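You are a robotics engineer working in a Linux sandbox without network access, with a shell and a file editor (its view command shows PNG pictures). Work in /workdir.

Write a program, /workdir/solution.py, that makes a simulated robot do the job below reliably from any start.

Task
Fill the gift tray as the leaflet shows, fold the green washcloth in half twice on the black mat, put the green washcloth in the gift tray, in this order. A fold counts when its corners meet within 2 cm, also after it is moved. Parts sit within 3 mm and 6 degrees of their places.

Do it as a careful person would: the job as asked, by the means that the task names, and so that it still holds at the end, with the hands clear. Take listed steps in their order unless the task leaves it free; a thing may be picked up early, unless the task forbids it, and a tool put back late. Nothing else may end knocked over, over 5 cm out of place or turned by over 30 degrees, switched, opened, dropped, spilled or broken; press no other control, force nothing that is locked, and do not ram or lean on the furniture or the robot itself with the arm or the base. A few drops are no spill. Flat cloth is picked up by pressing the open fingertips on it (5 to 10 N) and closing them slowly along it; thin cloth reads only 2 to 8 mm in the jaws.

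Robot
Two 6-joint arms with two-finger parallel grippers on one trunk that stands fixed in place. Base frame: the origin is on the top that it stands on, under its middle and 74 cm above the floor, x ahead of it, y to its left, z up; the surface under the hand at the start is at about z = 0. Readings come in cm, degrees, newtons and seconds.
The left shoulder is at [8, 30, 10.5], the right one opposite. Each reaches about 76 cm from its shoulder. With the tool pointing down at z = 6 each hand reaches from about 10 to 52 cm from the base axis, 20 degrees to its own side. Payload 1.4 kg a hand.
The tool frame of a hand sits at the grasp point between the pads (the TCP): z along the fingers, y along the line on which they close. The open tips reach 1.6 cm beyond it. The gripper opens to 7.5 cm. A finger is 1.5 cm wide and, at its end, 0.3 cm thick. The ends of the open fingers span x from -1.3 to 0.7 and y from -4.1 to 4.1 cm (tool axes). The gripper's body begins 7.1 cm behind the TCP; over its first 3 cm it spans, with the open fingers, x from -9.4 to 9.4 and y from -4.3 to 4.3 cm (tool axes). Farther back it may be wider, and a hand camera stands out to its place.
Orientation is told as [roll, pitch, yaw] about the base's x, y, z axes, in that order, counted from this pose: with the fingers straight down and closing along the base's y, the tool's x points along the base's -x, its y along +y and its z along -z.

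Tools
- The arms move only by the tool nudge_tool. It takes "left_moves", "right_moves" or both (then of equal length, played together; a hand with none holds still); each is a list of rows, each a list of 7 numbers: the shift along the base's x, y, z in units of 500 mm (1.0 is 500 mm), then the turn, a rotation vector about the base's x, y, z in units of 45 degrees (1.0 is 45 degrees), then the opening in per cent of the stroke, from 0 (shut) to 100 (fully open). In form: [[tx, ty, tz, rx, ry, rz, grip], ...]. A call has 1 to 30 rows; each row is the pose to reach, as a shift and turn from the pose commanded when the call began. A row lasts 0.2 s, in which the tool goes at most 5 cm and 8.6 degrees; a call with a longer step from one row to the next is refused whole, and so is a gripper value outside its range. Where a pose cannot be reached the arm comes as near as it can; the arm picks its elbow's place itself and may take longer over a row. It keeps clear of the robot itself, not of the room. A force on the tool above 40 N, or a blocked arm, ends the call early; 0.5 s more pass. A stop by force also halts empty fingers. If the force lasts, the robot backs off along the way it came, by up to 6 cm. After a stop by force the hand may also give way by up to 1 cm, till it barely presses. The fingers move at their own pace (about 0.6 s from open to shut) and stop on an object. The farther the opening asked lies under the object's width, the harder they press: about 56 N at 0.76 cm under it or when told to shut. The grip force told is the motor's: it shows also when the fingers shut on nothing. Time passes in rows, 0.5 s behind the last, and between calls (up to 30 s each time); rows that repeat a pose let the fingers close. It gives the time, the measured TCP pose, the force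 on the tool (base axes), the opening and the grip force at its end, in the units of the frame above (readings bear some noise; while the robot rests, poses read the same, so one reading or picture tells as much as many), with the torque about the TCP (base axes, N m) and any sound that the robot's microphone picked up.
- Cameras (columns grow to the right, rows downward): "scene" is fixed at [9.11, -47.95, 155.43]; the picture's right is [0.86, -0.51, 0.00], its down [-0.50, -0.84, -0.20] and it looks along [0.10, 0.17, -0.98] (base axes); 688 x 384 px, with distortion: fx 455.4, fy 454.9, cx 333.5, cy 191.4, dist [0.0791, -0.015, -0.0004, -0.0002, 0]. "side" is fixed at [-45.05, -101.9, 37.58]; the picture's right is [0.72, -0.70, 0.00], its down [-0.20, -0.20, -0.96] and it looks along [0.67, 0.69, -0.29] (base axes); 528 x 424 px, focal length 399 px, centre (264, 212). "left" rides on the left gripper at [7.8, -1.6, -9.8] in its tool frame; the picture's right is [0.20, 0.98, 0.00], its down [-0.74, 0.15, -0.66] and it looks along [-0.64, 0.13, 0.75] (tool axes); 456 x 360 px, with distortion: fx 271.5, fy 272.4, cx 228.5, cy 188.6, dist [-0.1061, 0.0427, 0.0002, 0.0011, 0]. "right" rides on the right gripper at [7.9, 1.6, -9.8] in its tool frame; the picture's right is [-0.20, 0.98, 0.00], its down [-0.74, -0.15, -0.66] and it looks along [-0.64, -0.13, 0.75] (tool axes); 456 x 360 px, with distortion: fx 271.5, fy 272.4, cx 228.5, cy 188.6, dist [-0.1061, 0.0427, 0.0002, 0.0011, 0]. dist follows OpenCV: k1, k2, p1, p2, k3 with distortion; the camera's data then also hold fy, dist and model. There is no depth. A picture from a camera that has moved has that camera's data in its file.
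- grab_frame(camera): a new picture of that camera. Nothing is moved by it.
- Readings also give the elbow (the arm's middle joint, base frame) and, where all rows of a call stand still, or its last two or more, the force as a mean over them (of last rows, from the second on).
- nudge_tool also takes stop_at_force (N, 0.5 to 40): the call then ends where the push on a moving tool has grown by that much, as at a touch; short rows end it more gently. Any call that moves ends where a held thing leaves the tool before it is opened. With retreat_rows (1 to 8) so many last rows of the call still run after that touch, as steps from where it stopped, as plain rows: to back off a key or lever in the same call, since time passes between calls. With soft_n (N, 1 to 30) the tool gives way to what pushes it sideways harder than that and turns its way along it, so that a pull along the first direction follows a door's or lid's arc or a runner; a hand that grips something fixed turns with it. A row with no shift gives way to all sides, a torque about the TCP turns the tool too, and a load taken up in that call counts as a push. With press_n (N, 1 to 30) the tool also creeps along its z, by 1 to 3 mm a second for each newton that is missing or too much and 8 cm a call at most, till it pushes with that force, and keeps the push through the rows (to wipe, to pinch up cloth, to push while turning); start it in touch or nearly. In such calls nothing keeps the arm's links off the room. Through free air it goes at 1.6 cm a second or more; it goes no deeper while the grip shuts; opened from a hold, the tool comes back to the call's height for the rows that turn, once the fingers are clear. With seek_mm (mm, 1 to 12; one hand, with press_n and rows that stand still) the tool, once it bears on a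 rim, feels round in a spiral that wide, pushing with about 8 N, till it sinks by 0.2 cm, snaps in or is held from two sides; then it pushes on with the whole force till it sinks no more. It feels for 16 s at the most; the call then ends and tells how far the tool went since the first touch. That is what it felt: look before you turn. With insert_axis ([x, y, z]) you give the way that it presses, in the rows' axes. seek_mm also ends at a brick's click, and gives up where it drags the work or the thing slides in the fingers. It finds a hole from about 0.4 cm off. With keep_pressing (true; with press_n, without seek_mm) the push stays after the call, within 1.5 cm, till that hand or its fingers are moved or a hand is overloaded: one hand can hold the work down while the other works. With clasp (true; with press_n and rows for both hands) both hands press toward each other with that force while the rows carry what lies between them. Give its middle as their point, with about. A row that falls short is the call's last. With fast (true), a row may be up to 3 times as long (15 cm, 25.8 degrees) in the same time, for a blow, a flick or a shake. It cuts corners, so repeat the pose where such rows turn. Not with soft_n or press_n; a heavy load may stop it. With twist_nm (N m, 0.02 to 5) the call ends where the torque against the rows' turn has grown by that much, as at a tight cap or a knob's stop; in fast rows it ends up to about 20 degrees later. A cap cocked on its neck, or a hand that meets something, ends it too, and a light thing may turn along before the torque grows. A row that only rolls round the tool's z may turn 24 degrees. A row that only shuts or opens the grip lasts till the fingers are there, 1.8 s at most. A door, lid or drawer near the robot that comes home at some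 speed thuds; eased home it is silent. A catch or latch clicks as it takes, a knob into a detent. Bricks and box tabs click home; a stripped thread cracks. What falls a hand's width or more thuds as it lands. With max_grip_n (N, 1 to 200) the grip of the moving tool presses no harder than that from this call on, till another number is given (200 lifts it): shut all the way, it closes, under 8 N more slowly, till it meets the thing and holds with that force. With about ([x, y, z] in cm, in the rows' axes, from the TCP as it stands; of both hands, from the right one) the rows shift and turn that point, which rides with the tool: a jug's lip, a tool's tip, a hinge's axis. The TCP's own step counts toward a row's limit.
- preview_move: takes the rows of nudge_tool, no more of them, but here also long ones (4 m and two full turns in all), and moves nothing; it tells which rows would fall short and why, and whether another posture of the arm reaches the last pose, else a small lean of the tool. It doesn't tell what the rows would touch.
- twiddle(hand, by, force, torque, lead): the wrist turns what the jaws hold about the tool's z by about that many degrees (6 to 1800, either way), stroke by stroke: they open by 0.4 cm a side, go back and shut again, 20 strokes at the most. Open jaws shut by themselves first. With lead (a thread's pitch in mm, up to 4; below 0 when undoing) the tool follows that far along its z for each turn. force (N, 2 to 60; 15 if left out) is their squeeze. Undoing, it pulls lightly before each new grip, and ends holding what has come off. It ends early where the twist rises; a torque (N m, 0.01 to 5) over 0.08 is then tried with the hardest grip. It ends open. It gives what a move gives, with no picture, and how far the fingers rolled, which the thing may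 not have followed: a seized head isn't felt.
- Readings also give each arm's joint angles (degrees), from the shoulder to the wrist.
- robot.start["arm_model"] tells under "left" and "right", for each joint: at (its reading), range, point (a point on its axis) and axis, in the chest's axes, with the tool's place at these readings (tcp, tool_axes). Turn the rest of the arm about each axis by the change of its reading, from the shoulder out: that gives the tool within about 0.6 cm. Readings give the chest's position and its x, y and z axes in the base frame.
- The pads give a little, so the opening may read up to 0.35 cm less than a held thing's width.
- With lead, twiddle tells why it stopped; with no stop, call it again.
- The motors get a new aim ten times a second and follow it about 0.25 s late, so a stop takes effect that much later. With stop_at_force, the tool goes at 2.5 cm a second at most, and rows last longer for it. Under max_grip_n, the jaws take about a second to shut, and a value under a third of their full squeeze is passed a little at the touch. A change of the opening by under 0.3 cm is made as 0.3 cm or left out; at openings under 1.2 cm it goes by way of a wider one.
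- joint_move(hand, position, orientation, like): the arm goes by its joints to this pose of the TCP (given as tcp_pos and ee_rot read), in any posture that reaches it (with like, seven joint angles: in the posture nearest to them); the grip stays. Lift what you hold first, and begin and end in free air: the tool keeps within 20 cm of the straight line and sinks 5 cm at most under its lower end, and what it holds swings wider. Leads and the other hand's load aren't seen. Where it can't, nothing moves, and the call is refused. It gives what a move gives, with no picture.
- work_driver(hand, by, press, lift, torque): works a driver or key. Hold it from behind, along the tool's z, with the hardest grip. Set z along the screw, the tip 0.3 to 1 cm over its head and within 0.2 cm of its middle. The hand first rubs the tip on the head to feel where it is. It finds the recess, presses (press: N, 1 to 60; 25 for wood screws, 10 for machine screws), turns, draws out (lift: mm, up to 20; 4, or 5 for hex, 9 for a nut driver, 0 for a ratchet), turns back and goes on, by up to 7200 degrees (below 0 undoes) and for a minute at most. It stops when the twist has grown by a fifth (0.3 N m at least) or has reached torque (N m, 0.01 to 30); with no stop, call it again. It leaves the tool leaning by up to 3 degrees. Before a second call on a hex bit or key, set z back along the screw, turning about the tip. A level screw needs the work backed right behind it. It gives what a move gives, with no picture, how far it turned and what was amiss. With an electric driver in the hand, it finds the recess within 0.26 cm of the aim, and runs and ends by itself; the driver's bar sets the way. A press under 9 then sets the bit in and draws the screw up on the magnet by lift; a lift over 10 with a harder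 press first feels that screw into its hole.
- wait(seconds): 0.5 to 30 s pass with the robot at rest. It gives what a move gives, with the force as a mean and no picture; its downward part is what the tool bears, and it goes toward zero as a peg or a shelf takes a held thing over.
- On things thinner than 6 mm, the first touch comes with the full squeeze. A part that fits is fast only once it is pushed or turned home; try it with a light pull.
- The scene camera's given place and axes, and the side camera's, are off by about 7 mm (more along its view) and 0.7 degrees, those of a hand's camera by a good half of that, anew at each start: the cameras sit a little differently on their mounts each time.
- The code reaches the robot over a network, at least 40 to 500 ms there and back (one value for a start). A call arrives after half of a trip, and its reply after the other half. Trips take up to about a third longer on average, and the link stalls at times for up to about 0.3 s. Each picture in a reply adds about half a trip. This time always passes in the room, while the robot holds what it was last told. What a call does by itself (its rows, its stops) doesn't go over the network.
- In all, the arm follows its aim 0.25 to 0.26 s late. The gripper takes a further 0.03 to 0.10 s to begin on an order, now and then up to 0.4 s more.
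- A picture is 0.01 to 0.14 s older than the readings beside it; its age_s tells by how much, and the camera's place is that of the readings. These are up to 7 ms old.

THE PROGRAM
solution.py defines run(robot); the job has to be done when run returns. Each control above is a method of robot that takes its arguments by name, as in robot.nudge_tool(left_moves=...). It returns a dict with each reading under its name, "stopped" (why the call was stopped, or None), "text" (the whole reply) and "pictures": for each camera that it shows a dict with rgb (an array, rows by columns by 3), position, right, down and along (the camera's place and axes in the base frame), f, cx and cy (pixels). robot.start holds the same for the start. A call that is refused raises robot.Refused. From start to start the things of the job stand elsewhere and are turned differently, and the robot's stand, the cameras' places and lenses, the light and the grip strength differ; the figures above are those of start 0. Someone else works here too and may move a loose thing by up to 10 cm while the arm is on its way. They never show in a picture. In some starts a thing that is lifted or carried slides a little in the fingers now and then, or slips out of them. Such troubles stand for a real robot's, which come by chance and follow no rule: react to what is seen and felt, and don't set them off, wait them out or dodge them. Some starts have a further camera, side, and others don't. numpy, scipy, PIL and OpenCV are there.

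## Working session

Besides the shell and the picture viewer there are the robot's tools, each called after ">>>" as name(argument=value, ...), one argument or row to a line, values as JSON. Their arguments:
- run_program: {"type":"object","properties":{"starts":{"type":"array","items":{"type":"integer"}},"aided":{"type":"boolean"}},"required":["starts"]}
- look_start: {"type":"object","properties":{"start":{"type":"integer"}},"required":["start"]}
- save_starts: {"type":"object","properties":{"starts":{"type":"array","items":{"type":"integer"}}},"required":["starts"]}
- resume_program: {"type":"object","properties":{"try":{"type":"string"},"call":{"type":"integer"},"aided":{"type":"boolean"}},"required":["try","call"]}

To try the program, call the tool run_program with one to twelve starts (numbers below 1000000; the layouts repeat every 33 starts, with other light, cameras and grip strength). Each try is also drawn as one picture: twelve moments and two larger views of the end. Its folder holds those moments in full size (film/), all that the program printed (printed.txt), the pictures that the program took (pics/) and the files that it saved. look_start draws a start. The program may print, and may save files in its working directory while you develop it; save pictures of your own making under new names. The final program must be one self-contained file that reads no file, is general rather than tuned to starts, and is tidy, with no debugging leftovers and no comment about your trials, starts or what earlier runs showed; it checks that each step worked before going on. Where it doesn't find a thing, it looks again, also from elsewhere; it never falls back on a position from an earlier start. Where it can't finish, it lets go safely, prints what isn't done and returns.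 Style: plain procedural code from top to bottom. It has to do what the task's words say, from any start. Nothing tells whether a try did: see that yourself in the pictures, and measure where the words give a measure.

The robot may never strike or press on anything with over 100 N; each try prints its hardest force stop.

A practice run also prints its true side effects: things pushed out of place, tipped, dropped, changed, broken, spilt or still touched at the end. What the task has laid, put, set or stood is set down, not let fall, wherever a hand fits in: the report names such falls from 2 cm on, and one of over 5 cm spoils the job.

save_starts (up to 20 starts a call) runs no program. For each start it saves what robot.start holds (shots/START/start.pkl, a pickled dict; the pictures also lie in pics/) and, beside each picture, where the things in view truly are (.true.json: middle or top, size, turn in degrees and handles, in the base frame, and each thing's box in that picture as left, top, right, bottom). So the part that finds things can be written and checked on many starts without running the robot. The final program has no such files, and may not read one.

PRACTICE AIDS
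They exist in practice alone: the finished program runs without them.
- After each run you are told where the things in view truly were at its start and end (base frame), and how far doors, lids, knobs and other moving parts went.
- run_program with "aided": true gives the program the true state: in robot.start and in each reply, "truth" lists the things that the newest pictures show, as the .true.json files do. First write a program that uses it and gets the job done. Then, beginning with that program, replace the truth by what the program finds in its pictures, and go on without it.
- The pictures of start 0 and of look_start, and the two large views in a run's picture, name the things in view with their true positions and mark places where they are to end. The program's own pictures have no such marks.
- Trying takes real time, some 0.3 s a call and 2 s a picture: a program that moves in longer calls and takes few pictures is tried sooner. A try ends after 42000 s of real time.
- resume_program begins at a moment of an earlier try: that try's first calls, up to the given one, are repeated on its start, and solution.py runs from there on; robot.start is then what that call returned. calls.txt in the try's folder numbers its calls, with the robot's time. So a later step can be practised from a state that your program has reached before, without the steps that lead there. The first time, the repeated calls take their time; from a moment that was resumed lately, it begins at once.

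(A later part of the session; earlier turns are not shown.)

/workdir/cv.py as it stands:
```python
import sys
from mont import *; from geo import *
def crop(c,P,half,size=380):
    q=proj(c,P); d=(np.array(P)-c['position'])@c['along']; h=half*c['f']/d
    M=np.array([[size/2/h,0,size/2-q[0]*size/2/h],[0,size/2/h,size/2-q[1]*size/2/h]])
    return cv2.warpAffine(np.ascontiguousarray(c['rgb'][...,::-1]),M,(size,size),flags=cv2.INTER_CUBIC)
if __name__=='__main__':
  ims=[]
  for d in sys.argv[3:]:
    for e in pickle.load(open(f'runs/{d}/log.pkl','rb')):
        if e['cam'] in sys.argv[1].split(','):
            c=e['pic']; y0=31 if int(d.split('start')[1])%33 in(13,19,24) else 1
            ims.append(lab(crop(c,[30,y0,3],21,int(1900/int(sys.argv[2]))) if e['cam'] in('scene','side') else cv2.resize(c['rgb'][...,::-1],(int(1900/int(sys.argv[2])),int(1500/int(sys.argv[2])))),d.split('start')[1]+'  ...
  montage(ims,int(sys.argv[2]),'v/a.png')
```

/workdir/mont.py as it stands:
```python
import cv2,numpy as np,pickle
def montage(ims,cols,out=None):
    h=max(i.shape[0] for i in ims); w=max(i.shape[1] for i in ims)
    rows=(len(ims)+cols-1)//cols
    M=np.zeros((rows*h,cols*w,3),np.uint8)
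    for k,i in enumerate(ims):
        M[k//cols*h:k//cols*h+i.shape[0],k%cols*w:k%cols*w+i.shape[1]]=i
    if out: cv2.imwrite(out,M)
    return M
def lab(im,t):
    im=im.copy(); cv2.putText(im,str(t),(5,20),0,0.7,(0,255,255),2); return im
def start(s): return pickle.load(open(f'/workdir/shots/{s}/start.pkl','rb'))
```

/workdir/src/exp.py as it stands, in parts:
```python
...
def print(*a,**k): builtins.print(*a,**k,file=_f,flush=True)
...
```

View /workdir/v/a.png

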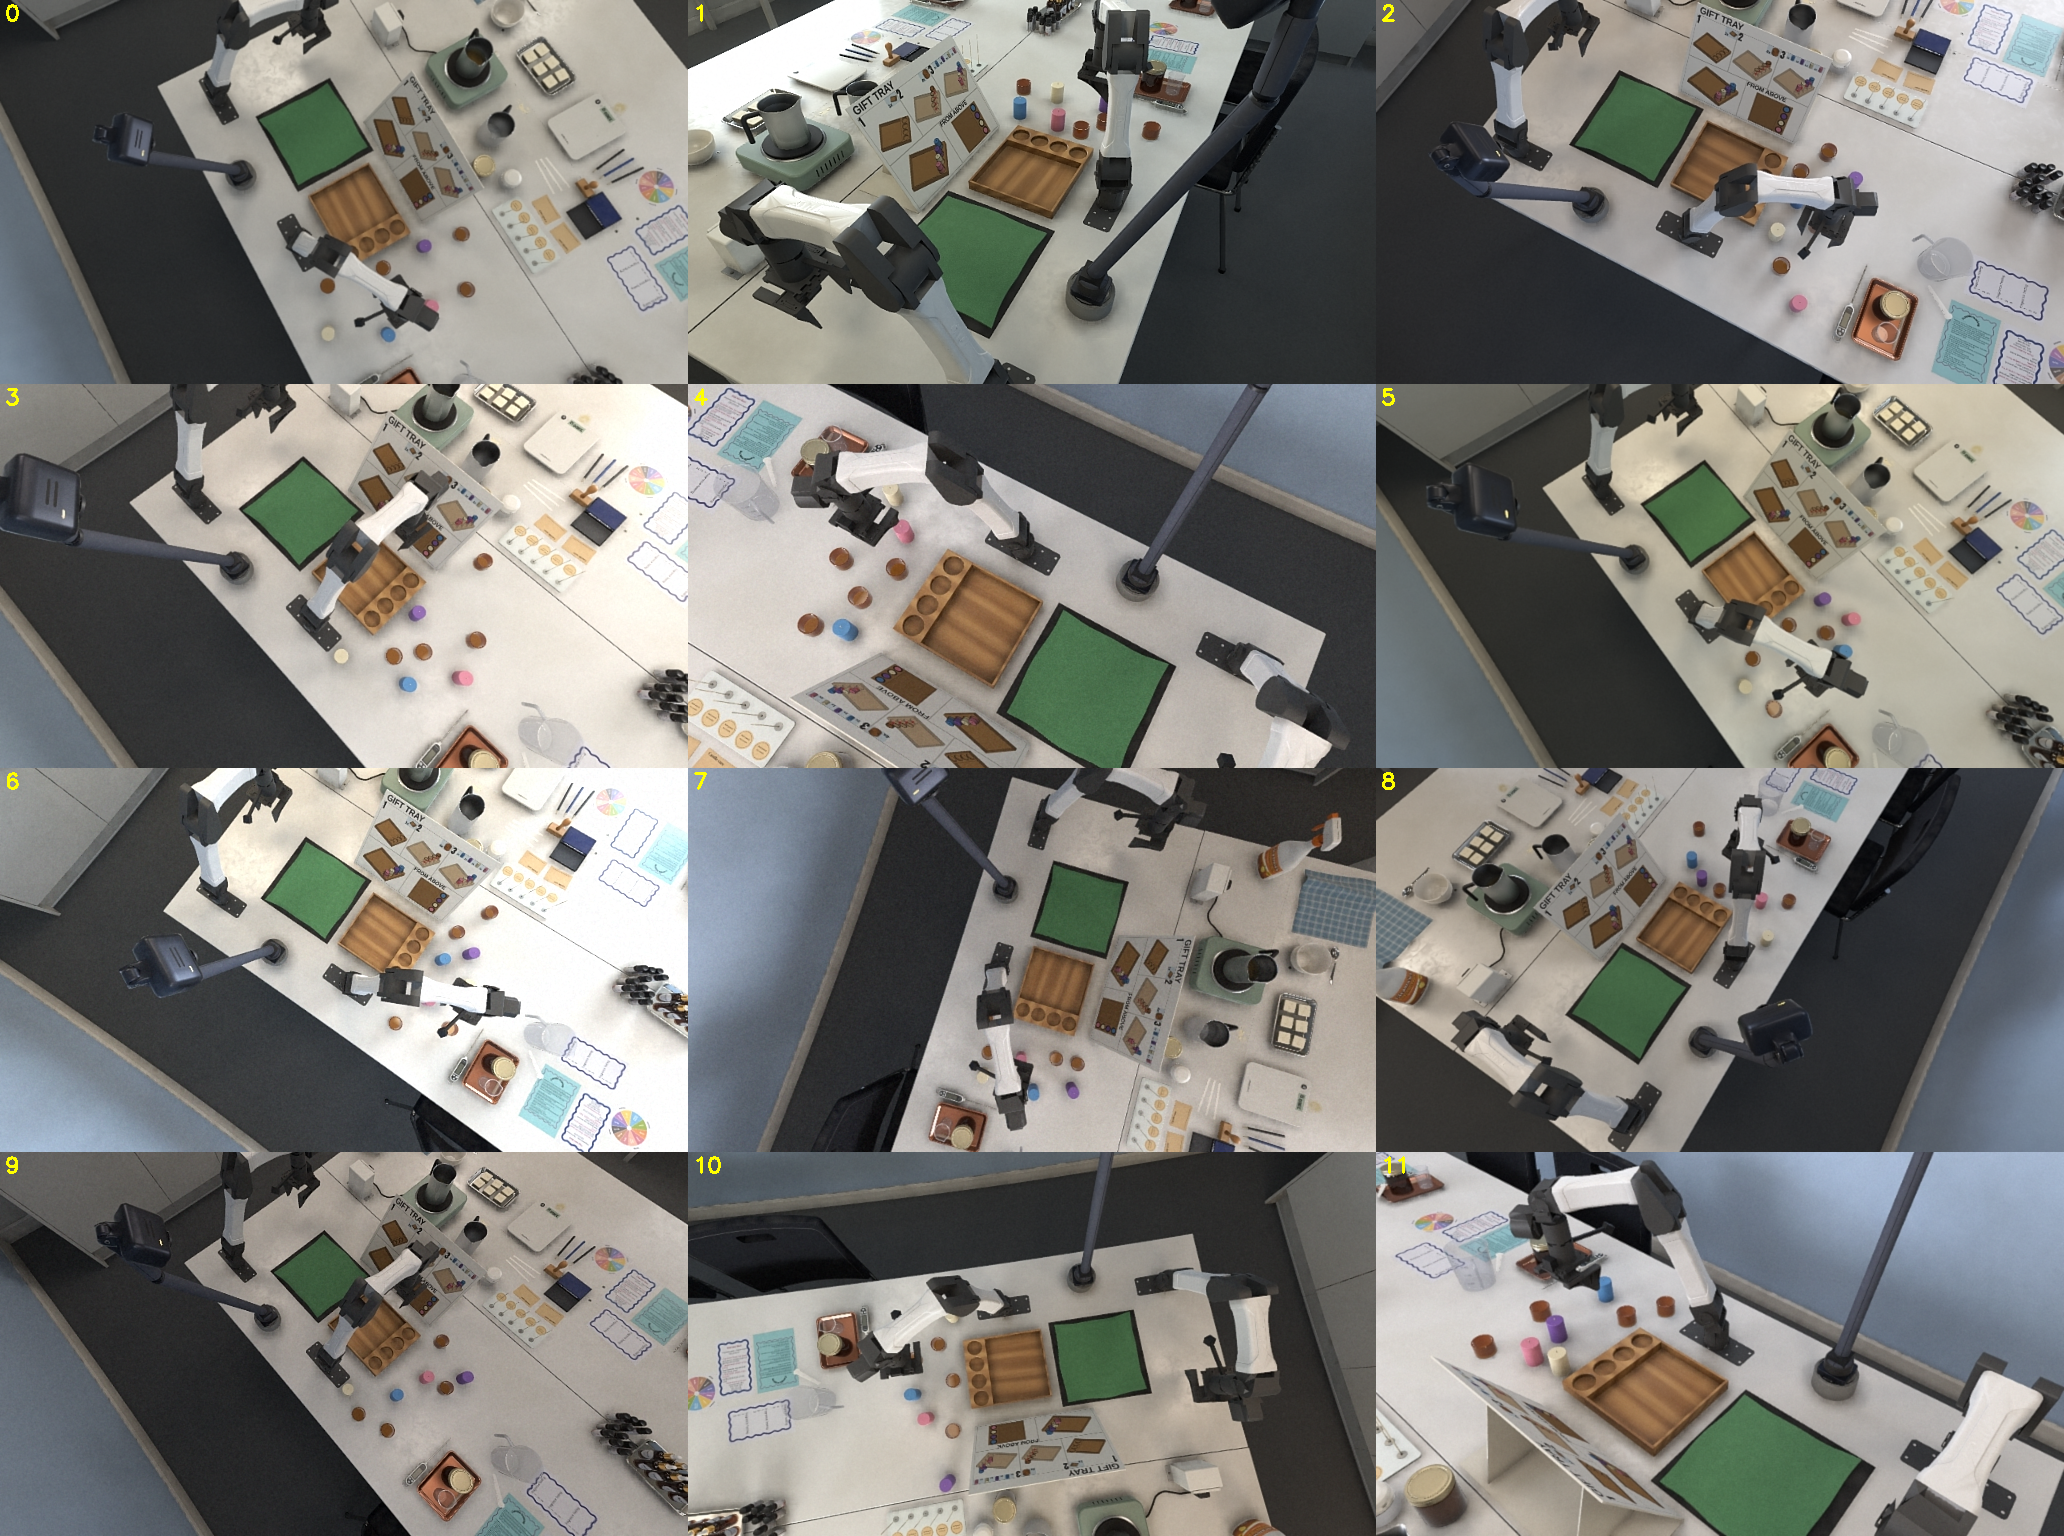

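View /workdir/v/b.png

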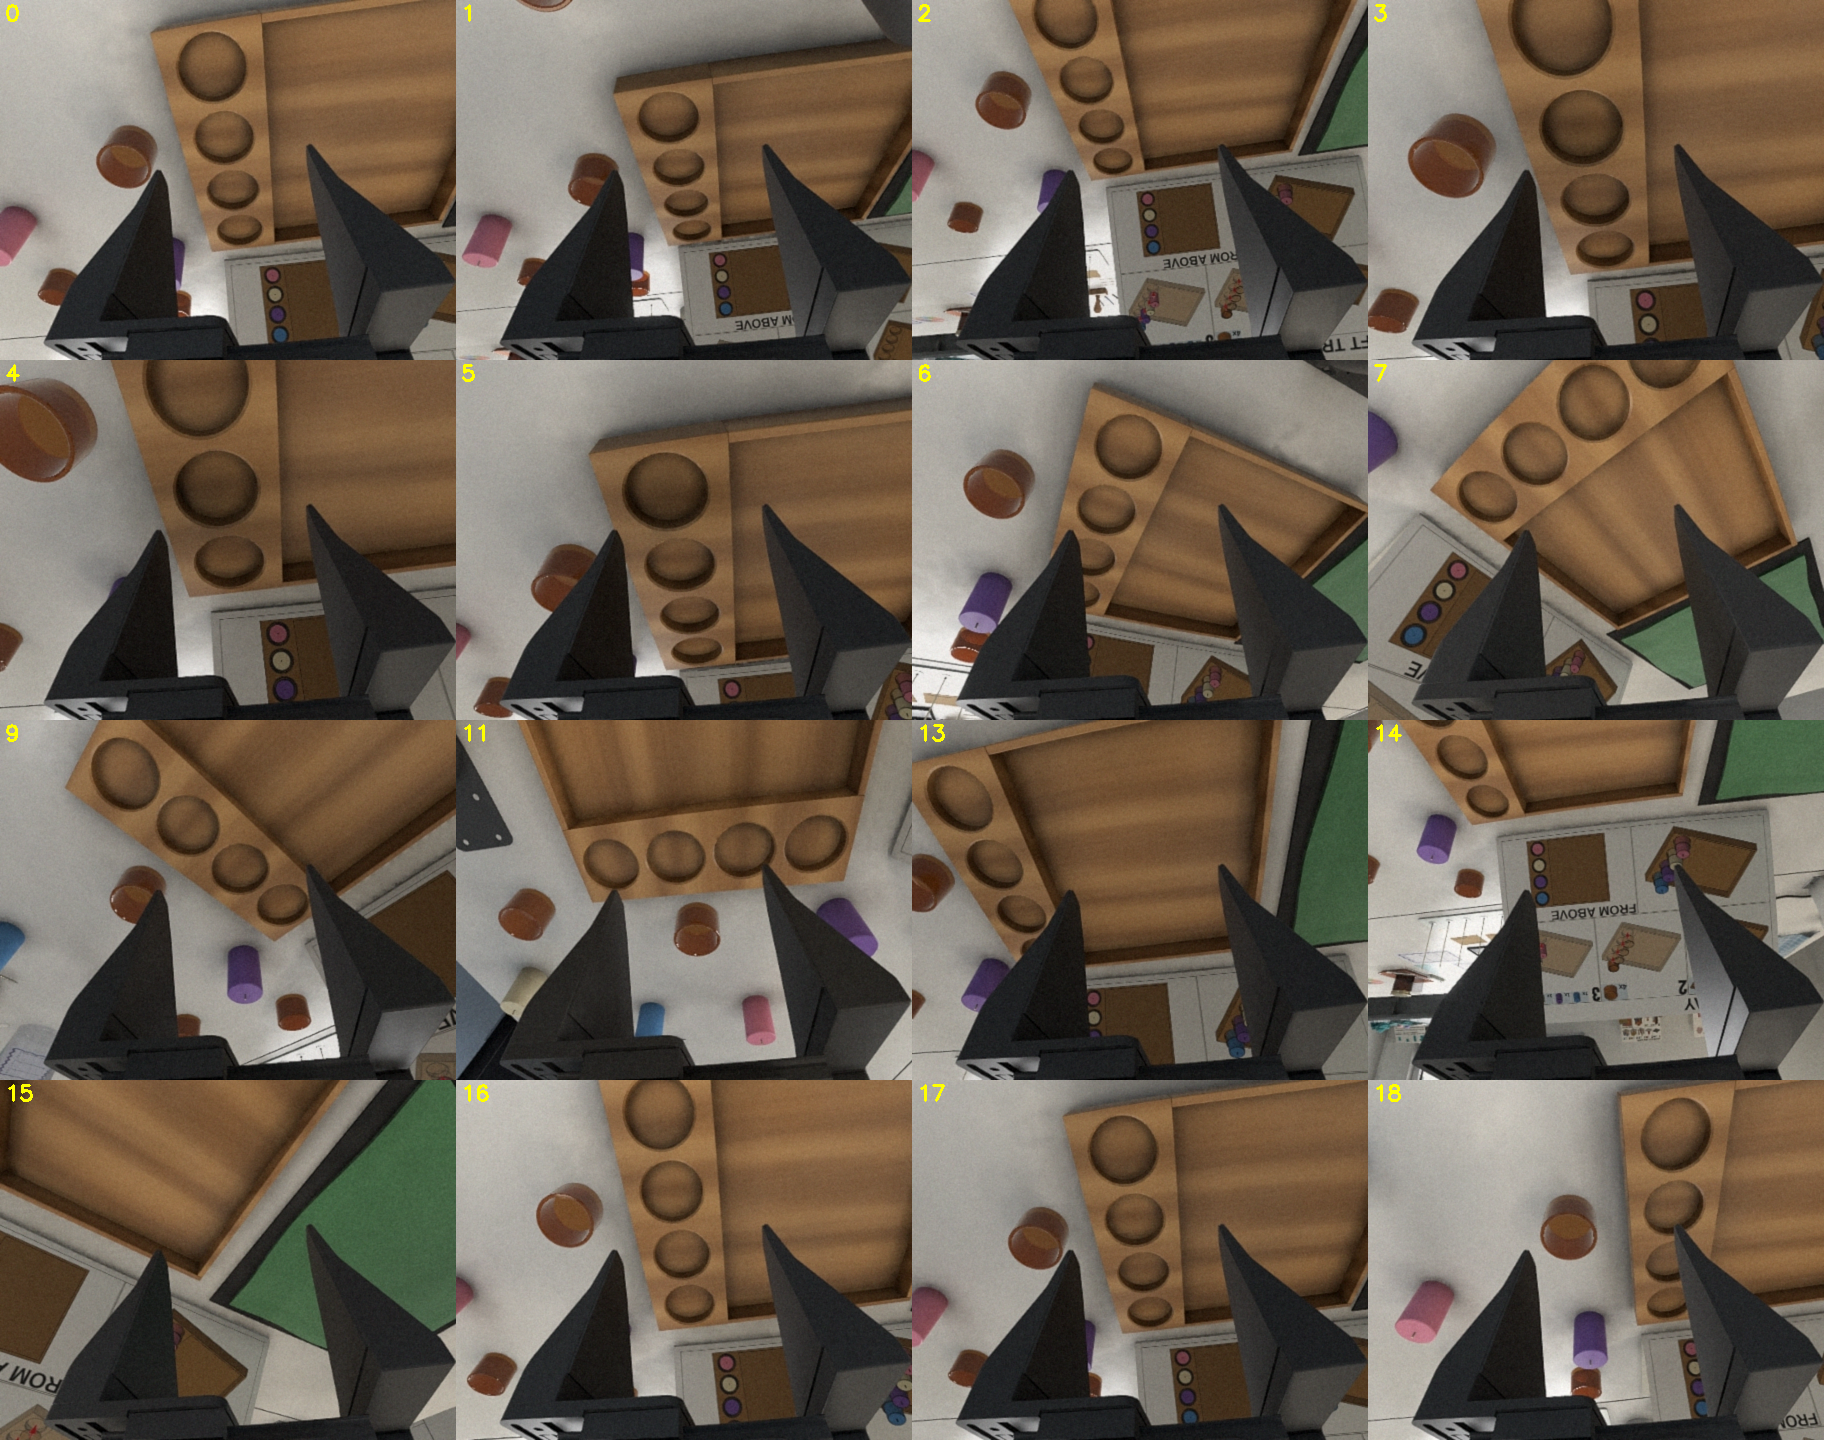

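```bash
cd /workdir; python3 -c "
from mont import *
import pprint
d=start(0); pprint.pprint(d['arm_model']['right'],width=200); print([k for k in d]); print({k:v for k,v in d['pictures']['right'].items() if k!='rgb'})
for s in (1,13,19,30): d=start(s); print(d['chest position'],d['chest axes'],[d['arm_model'][h]['joints'][0] if 'joints' in d['arm_model'][h] else d['arm_model'][h]['point'][0] for h in ('left','right')])
"; ls runs/005_start5 runs/005_start5/*/ | head -50; cat runs/005_start5/calls.txt | head
```

```text
{'at': [-62.18, 21.17, 0.0, 81.26, 76.73, 90.58, -62.01],
 'axis': [[0.0, 0.0, 1.0], [0.8844, 0.4667, 0.0], [0.0, 0.0, 0.0], [0.8844, 0.4667, 0.0], [0.8844, 0.4667, 0.0], [-0.4666, 0.8843, -0.0146], [-0.0021, -0.0176, -0.9998]],
 'point': [[6.0, -30.0, -4.09], [6.94, -31.77, 0.0], [6.94, -31.77, 0.0], [11.39, -40.2, 24.62], [23.15, -62.5, 25.2], [25.05, -66.09, 17.86], [23.2, -62.66, 14.28]],
 'range': [[-148.0, 173.0], [-88.0, 118.0], [0.0, 0.0], [2.0, 175.0], [-88.0, 88.0], [2.0, 178.0], [-118.0, 118.0]],
 'slides': [False, False, False, False, False, False, False],
 'tcp': [18.77, -62.88, 1.19],
 'tool_axes': [[-1.0, 0.003, 0.002], [0.003, 0.9998, -0.0176], [-0.0021, -0.0176, -0.9998]]}
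['stopped', 'text', 'time_s', 'left_tcp_pos', 'left_ee_rot', 'left_force', 'left_ft_torque', 'left_finger_gap', 'left_gripper_force', 'left_joint angles', 'left_elbow', 'right_tcp_pos', 'right_ee_rot', 'right_force', 'right_ft_torque', 'right_finger_gap', 'right_gripper_force', 'right_joint angles', 'right_elbow', 'chest position', 'chest axes', 'pictures', 'arm_model']
{'position': array([ 10.97, -61.1 ,  21.5 ]), 'right': array([ 0.2072,  0.9781, -0.0188]), 'down': array([ 0.7389, -0.1439,  0.6583]), 'along': array([ 0.6412, -0.1502, -0.7526]), 'f': 271.5, 'cx': 228.5, 'cy': 188.6, 'fy': 272.4, 'dist': array([-0.1061,  0.0427,  0.0002,  0.0011,  0.    ]), 'model': 'radial', 'age_s': 0.072}
[-0.01, 0.0, 10.51] [[1.0, 0.0, 0.0], [0.0, 1.0, 0.0], [0.0, 0.0, 1.0]] [[6.0, 30.0, -4.09], [6.0, -30.0, -4.09]]
[-0.01, 0.01, 10.52] [[1.0, 0.0, 0.0], [0.0, 1.0, 0.0], [0.0, 0.0, 1.0]] [[6.0, 30.0, -4.09], [6.0, -30.0, -4.09]]
[0.01, -0.01, 10.51] [[1.0, 0.0, 0.0], [0.0, 1.0, 0.0], [0.0, 0.0, 1.0]] [[6.0, 30.0, -4.09], [6.0, -30.0, -4.09]]
[0.01, -0.0, 10.48] [[1.0, 0.0, 0.0], [0.0, 1.0, 0.0], [0.0, 0.0, 1.0]] [[6.0, 30.0, -4.09], [6.0, -30.0, -4.09]]
runs/005_start5:
calls.txt
film
film.png
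log.pkl
out.txt
pics
printed.txt
solution.py

runs/005_start5/film/:
00_0s.png
01_6s.png
02_12s.png
03_12s.png
04_12s.png
05_14s.png
06_16s.png
07_19s.png
08_24s.png
09_24s.png
10_25s.png
11_25s.png

runs/005_start5/pics/:
000_left.json
000_left.png
000_right.json
000_right.png
000_scene.json
000_scene.png
000_side.json
000_side.png
007_scene.json
007_scene.png
008_side.json
008_side.png
009_left.json
009_left.png
011_scene.json
011_scene.png
012_side.json
012_side.png
014_scene.json
014_scene.png
015_side.json
015_side.png
017_scene.json
017_scene.png
018_side.json
1 0.8 s nudge_tool
2 4.0 s nudge_tool
3 6.2 s nudge_tool
4 11.6 s nudge_tool
5 11.7 s grab_frame
6 11.9 s grab_frame
7 12.1 s grab_frame
8 13.7 s nudge_tool
9 13.8 s grab_frame
10 14.0 s grab_frame
```

```bash
cd /workdir; python3 -c "
from mont import *
from cv import crop
ims=[]
for s in (0,1,2,3,4,7,10,11):
    d=start(s)
    p=np.array(d['right_tcp_pos'])+[0,0,10]
    ims.append(lab(crop(d['pictures']['side'],p,22,460),s))
montage(ims,4,'v/a.png')
"
```

```text
(no output)
```

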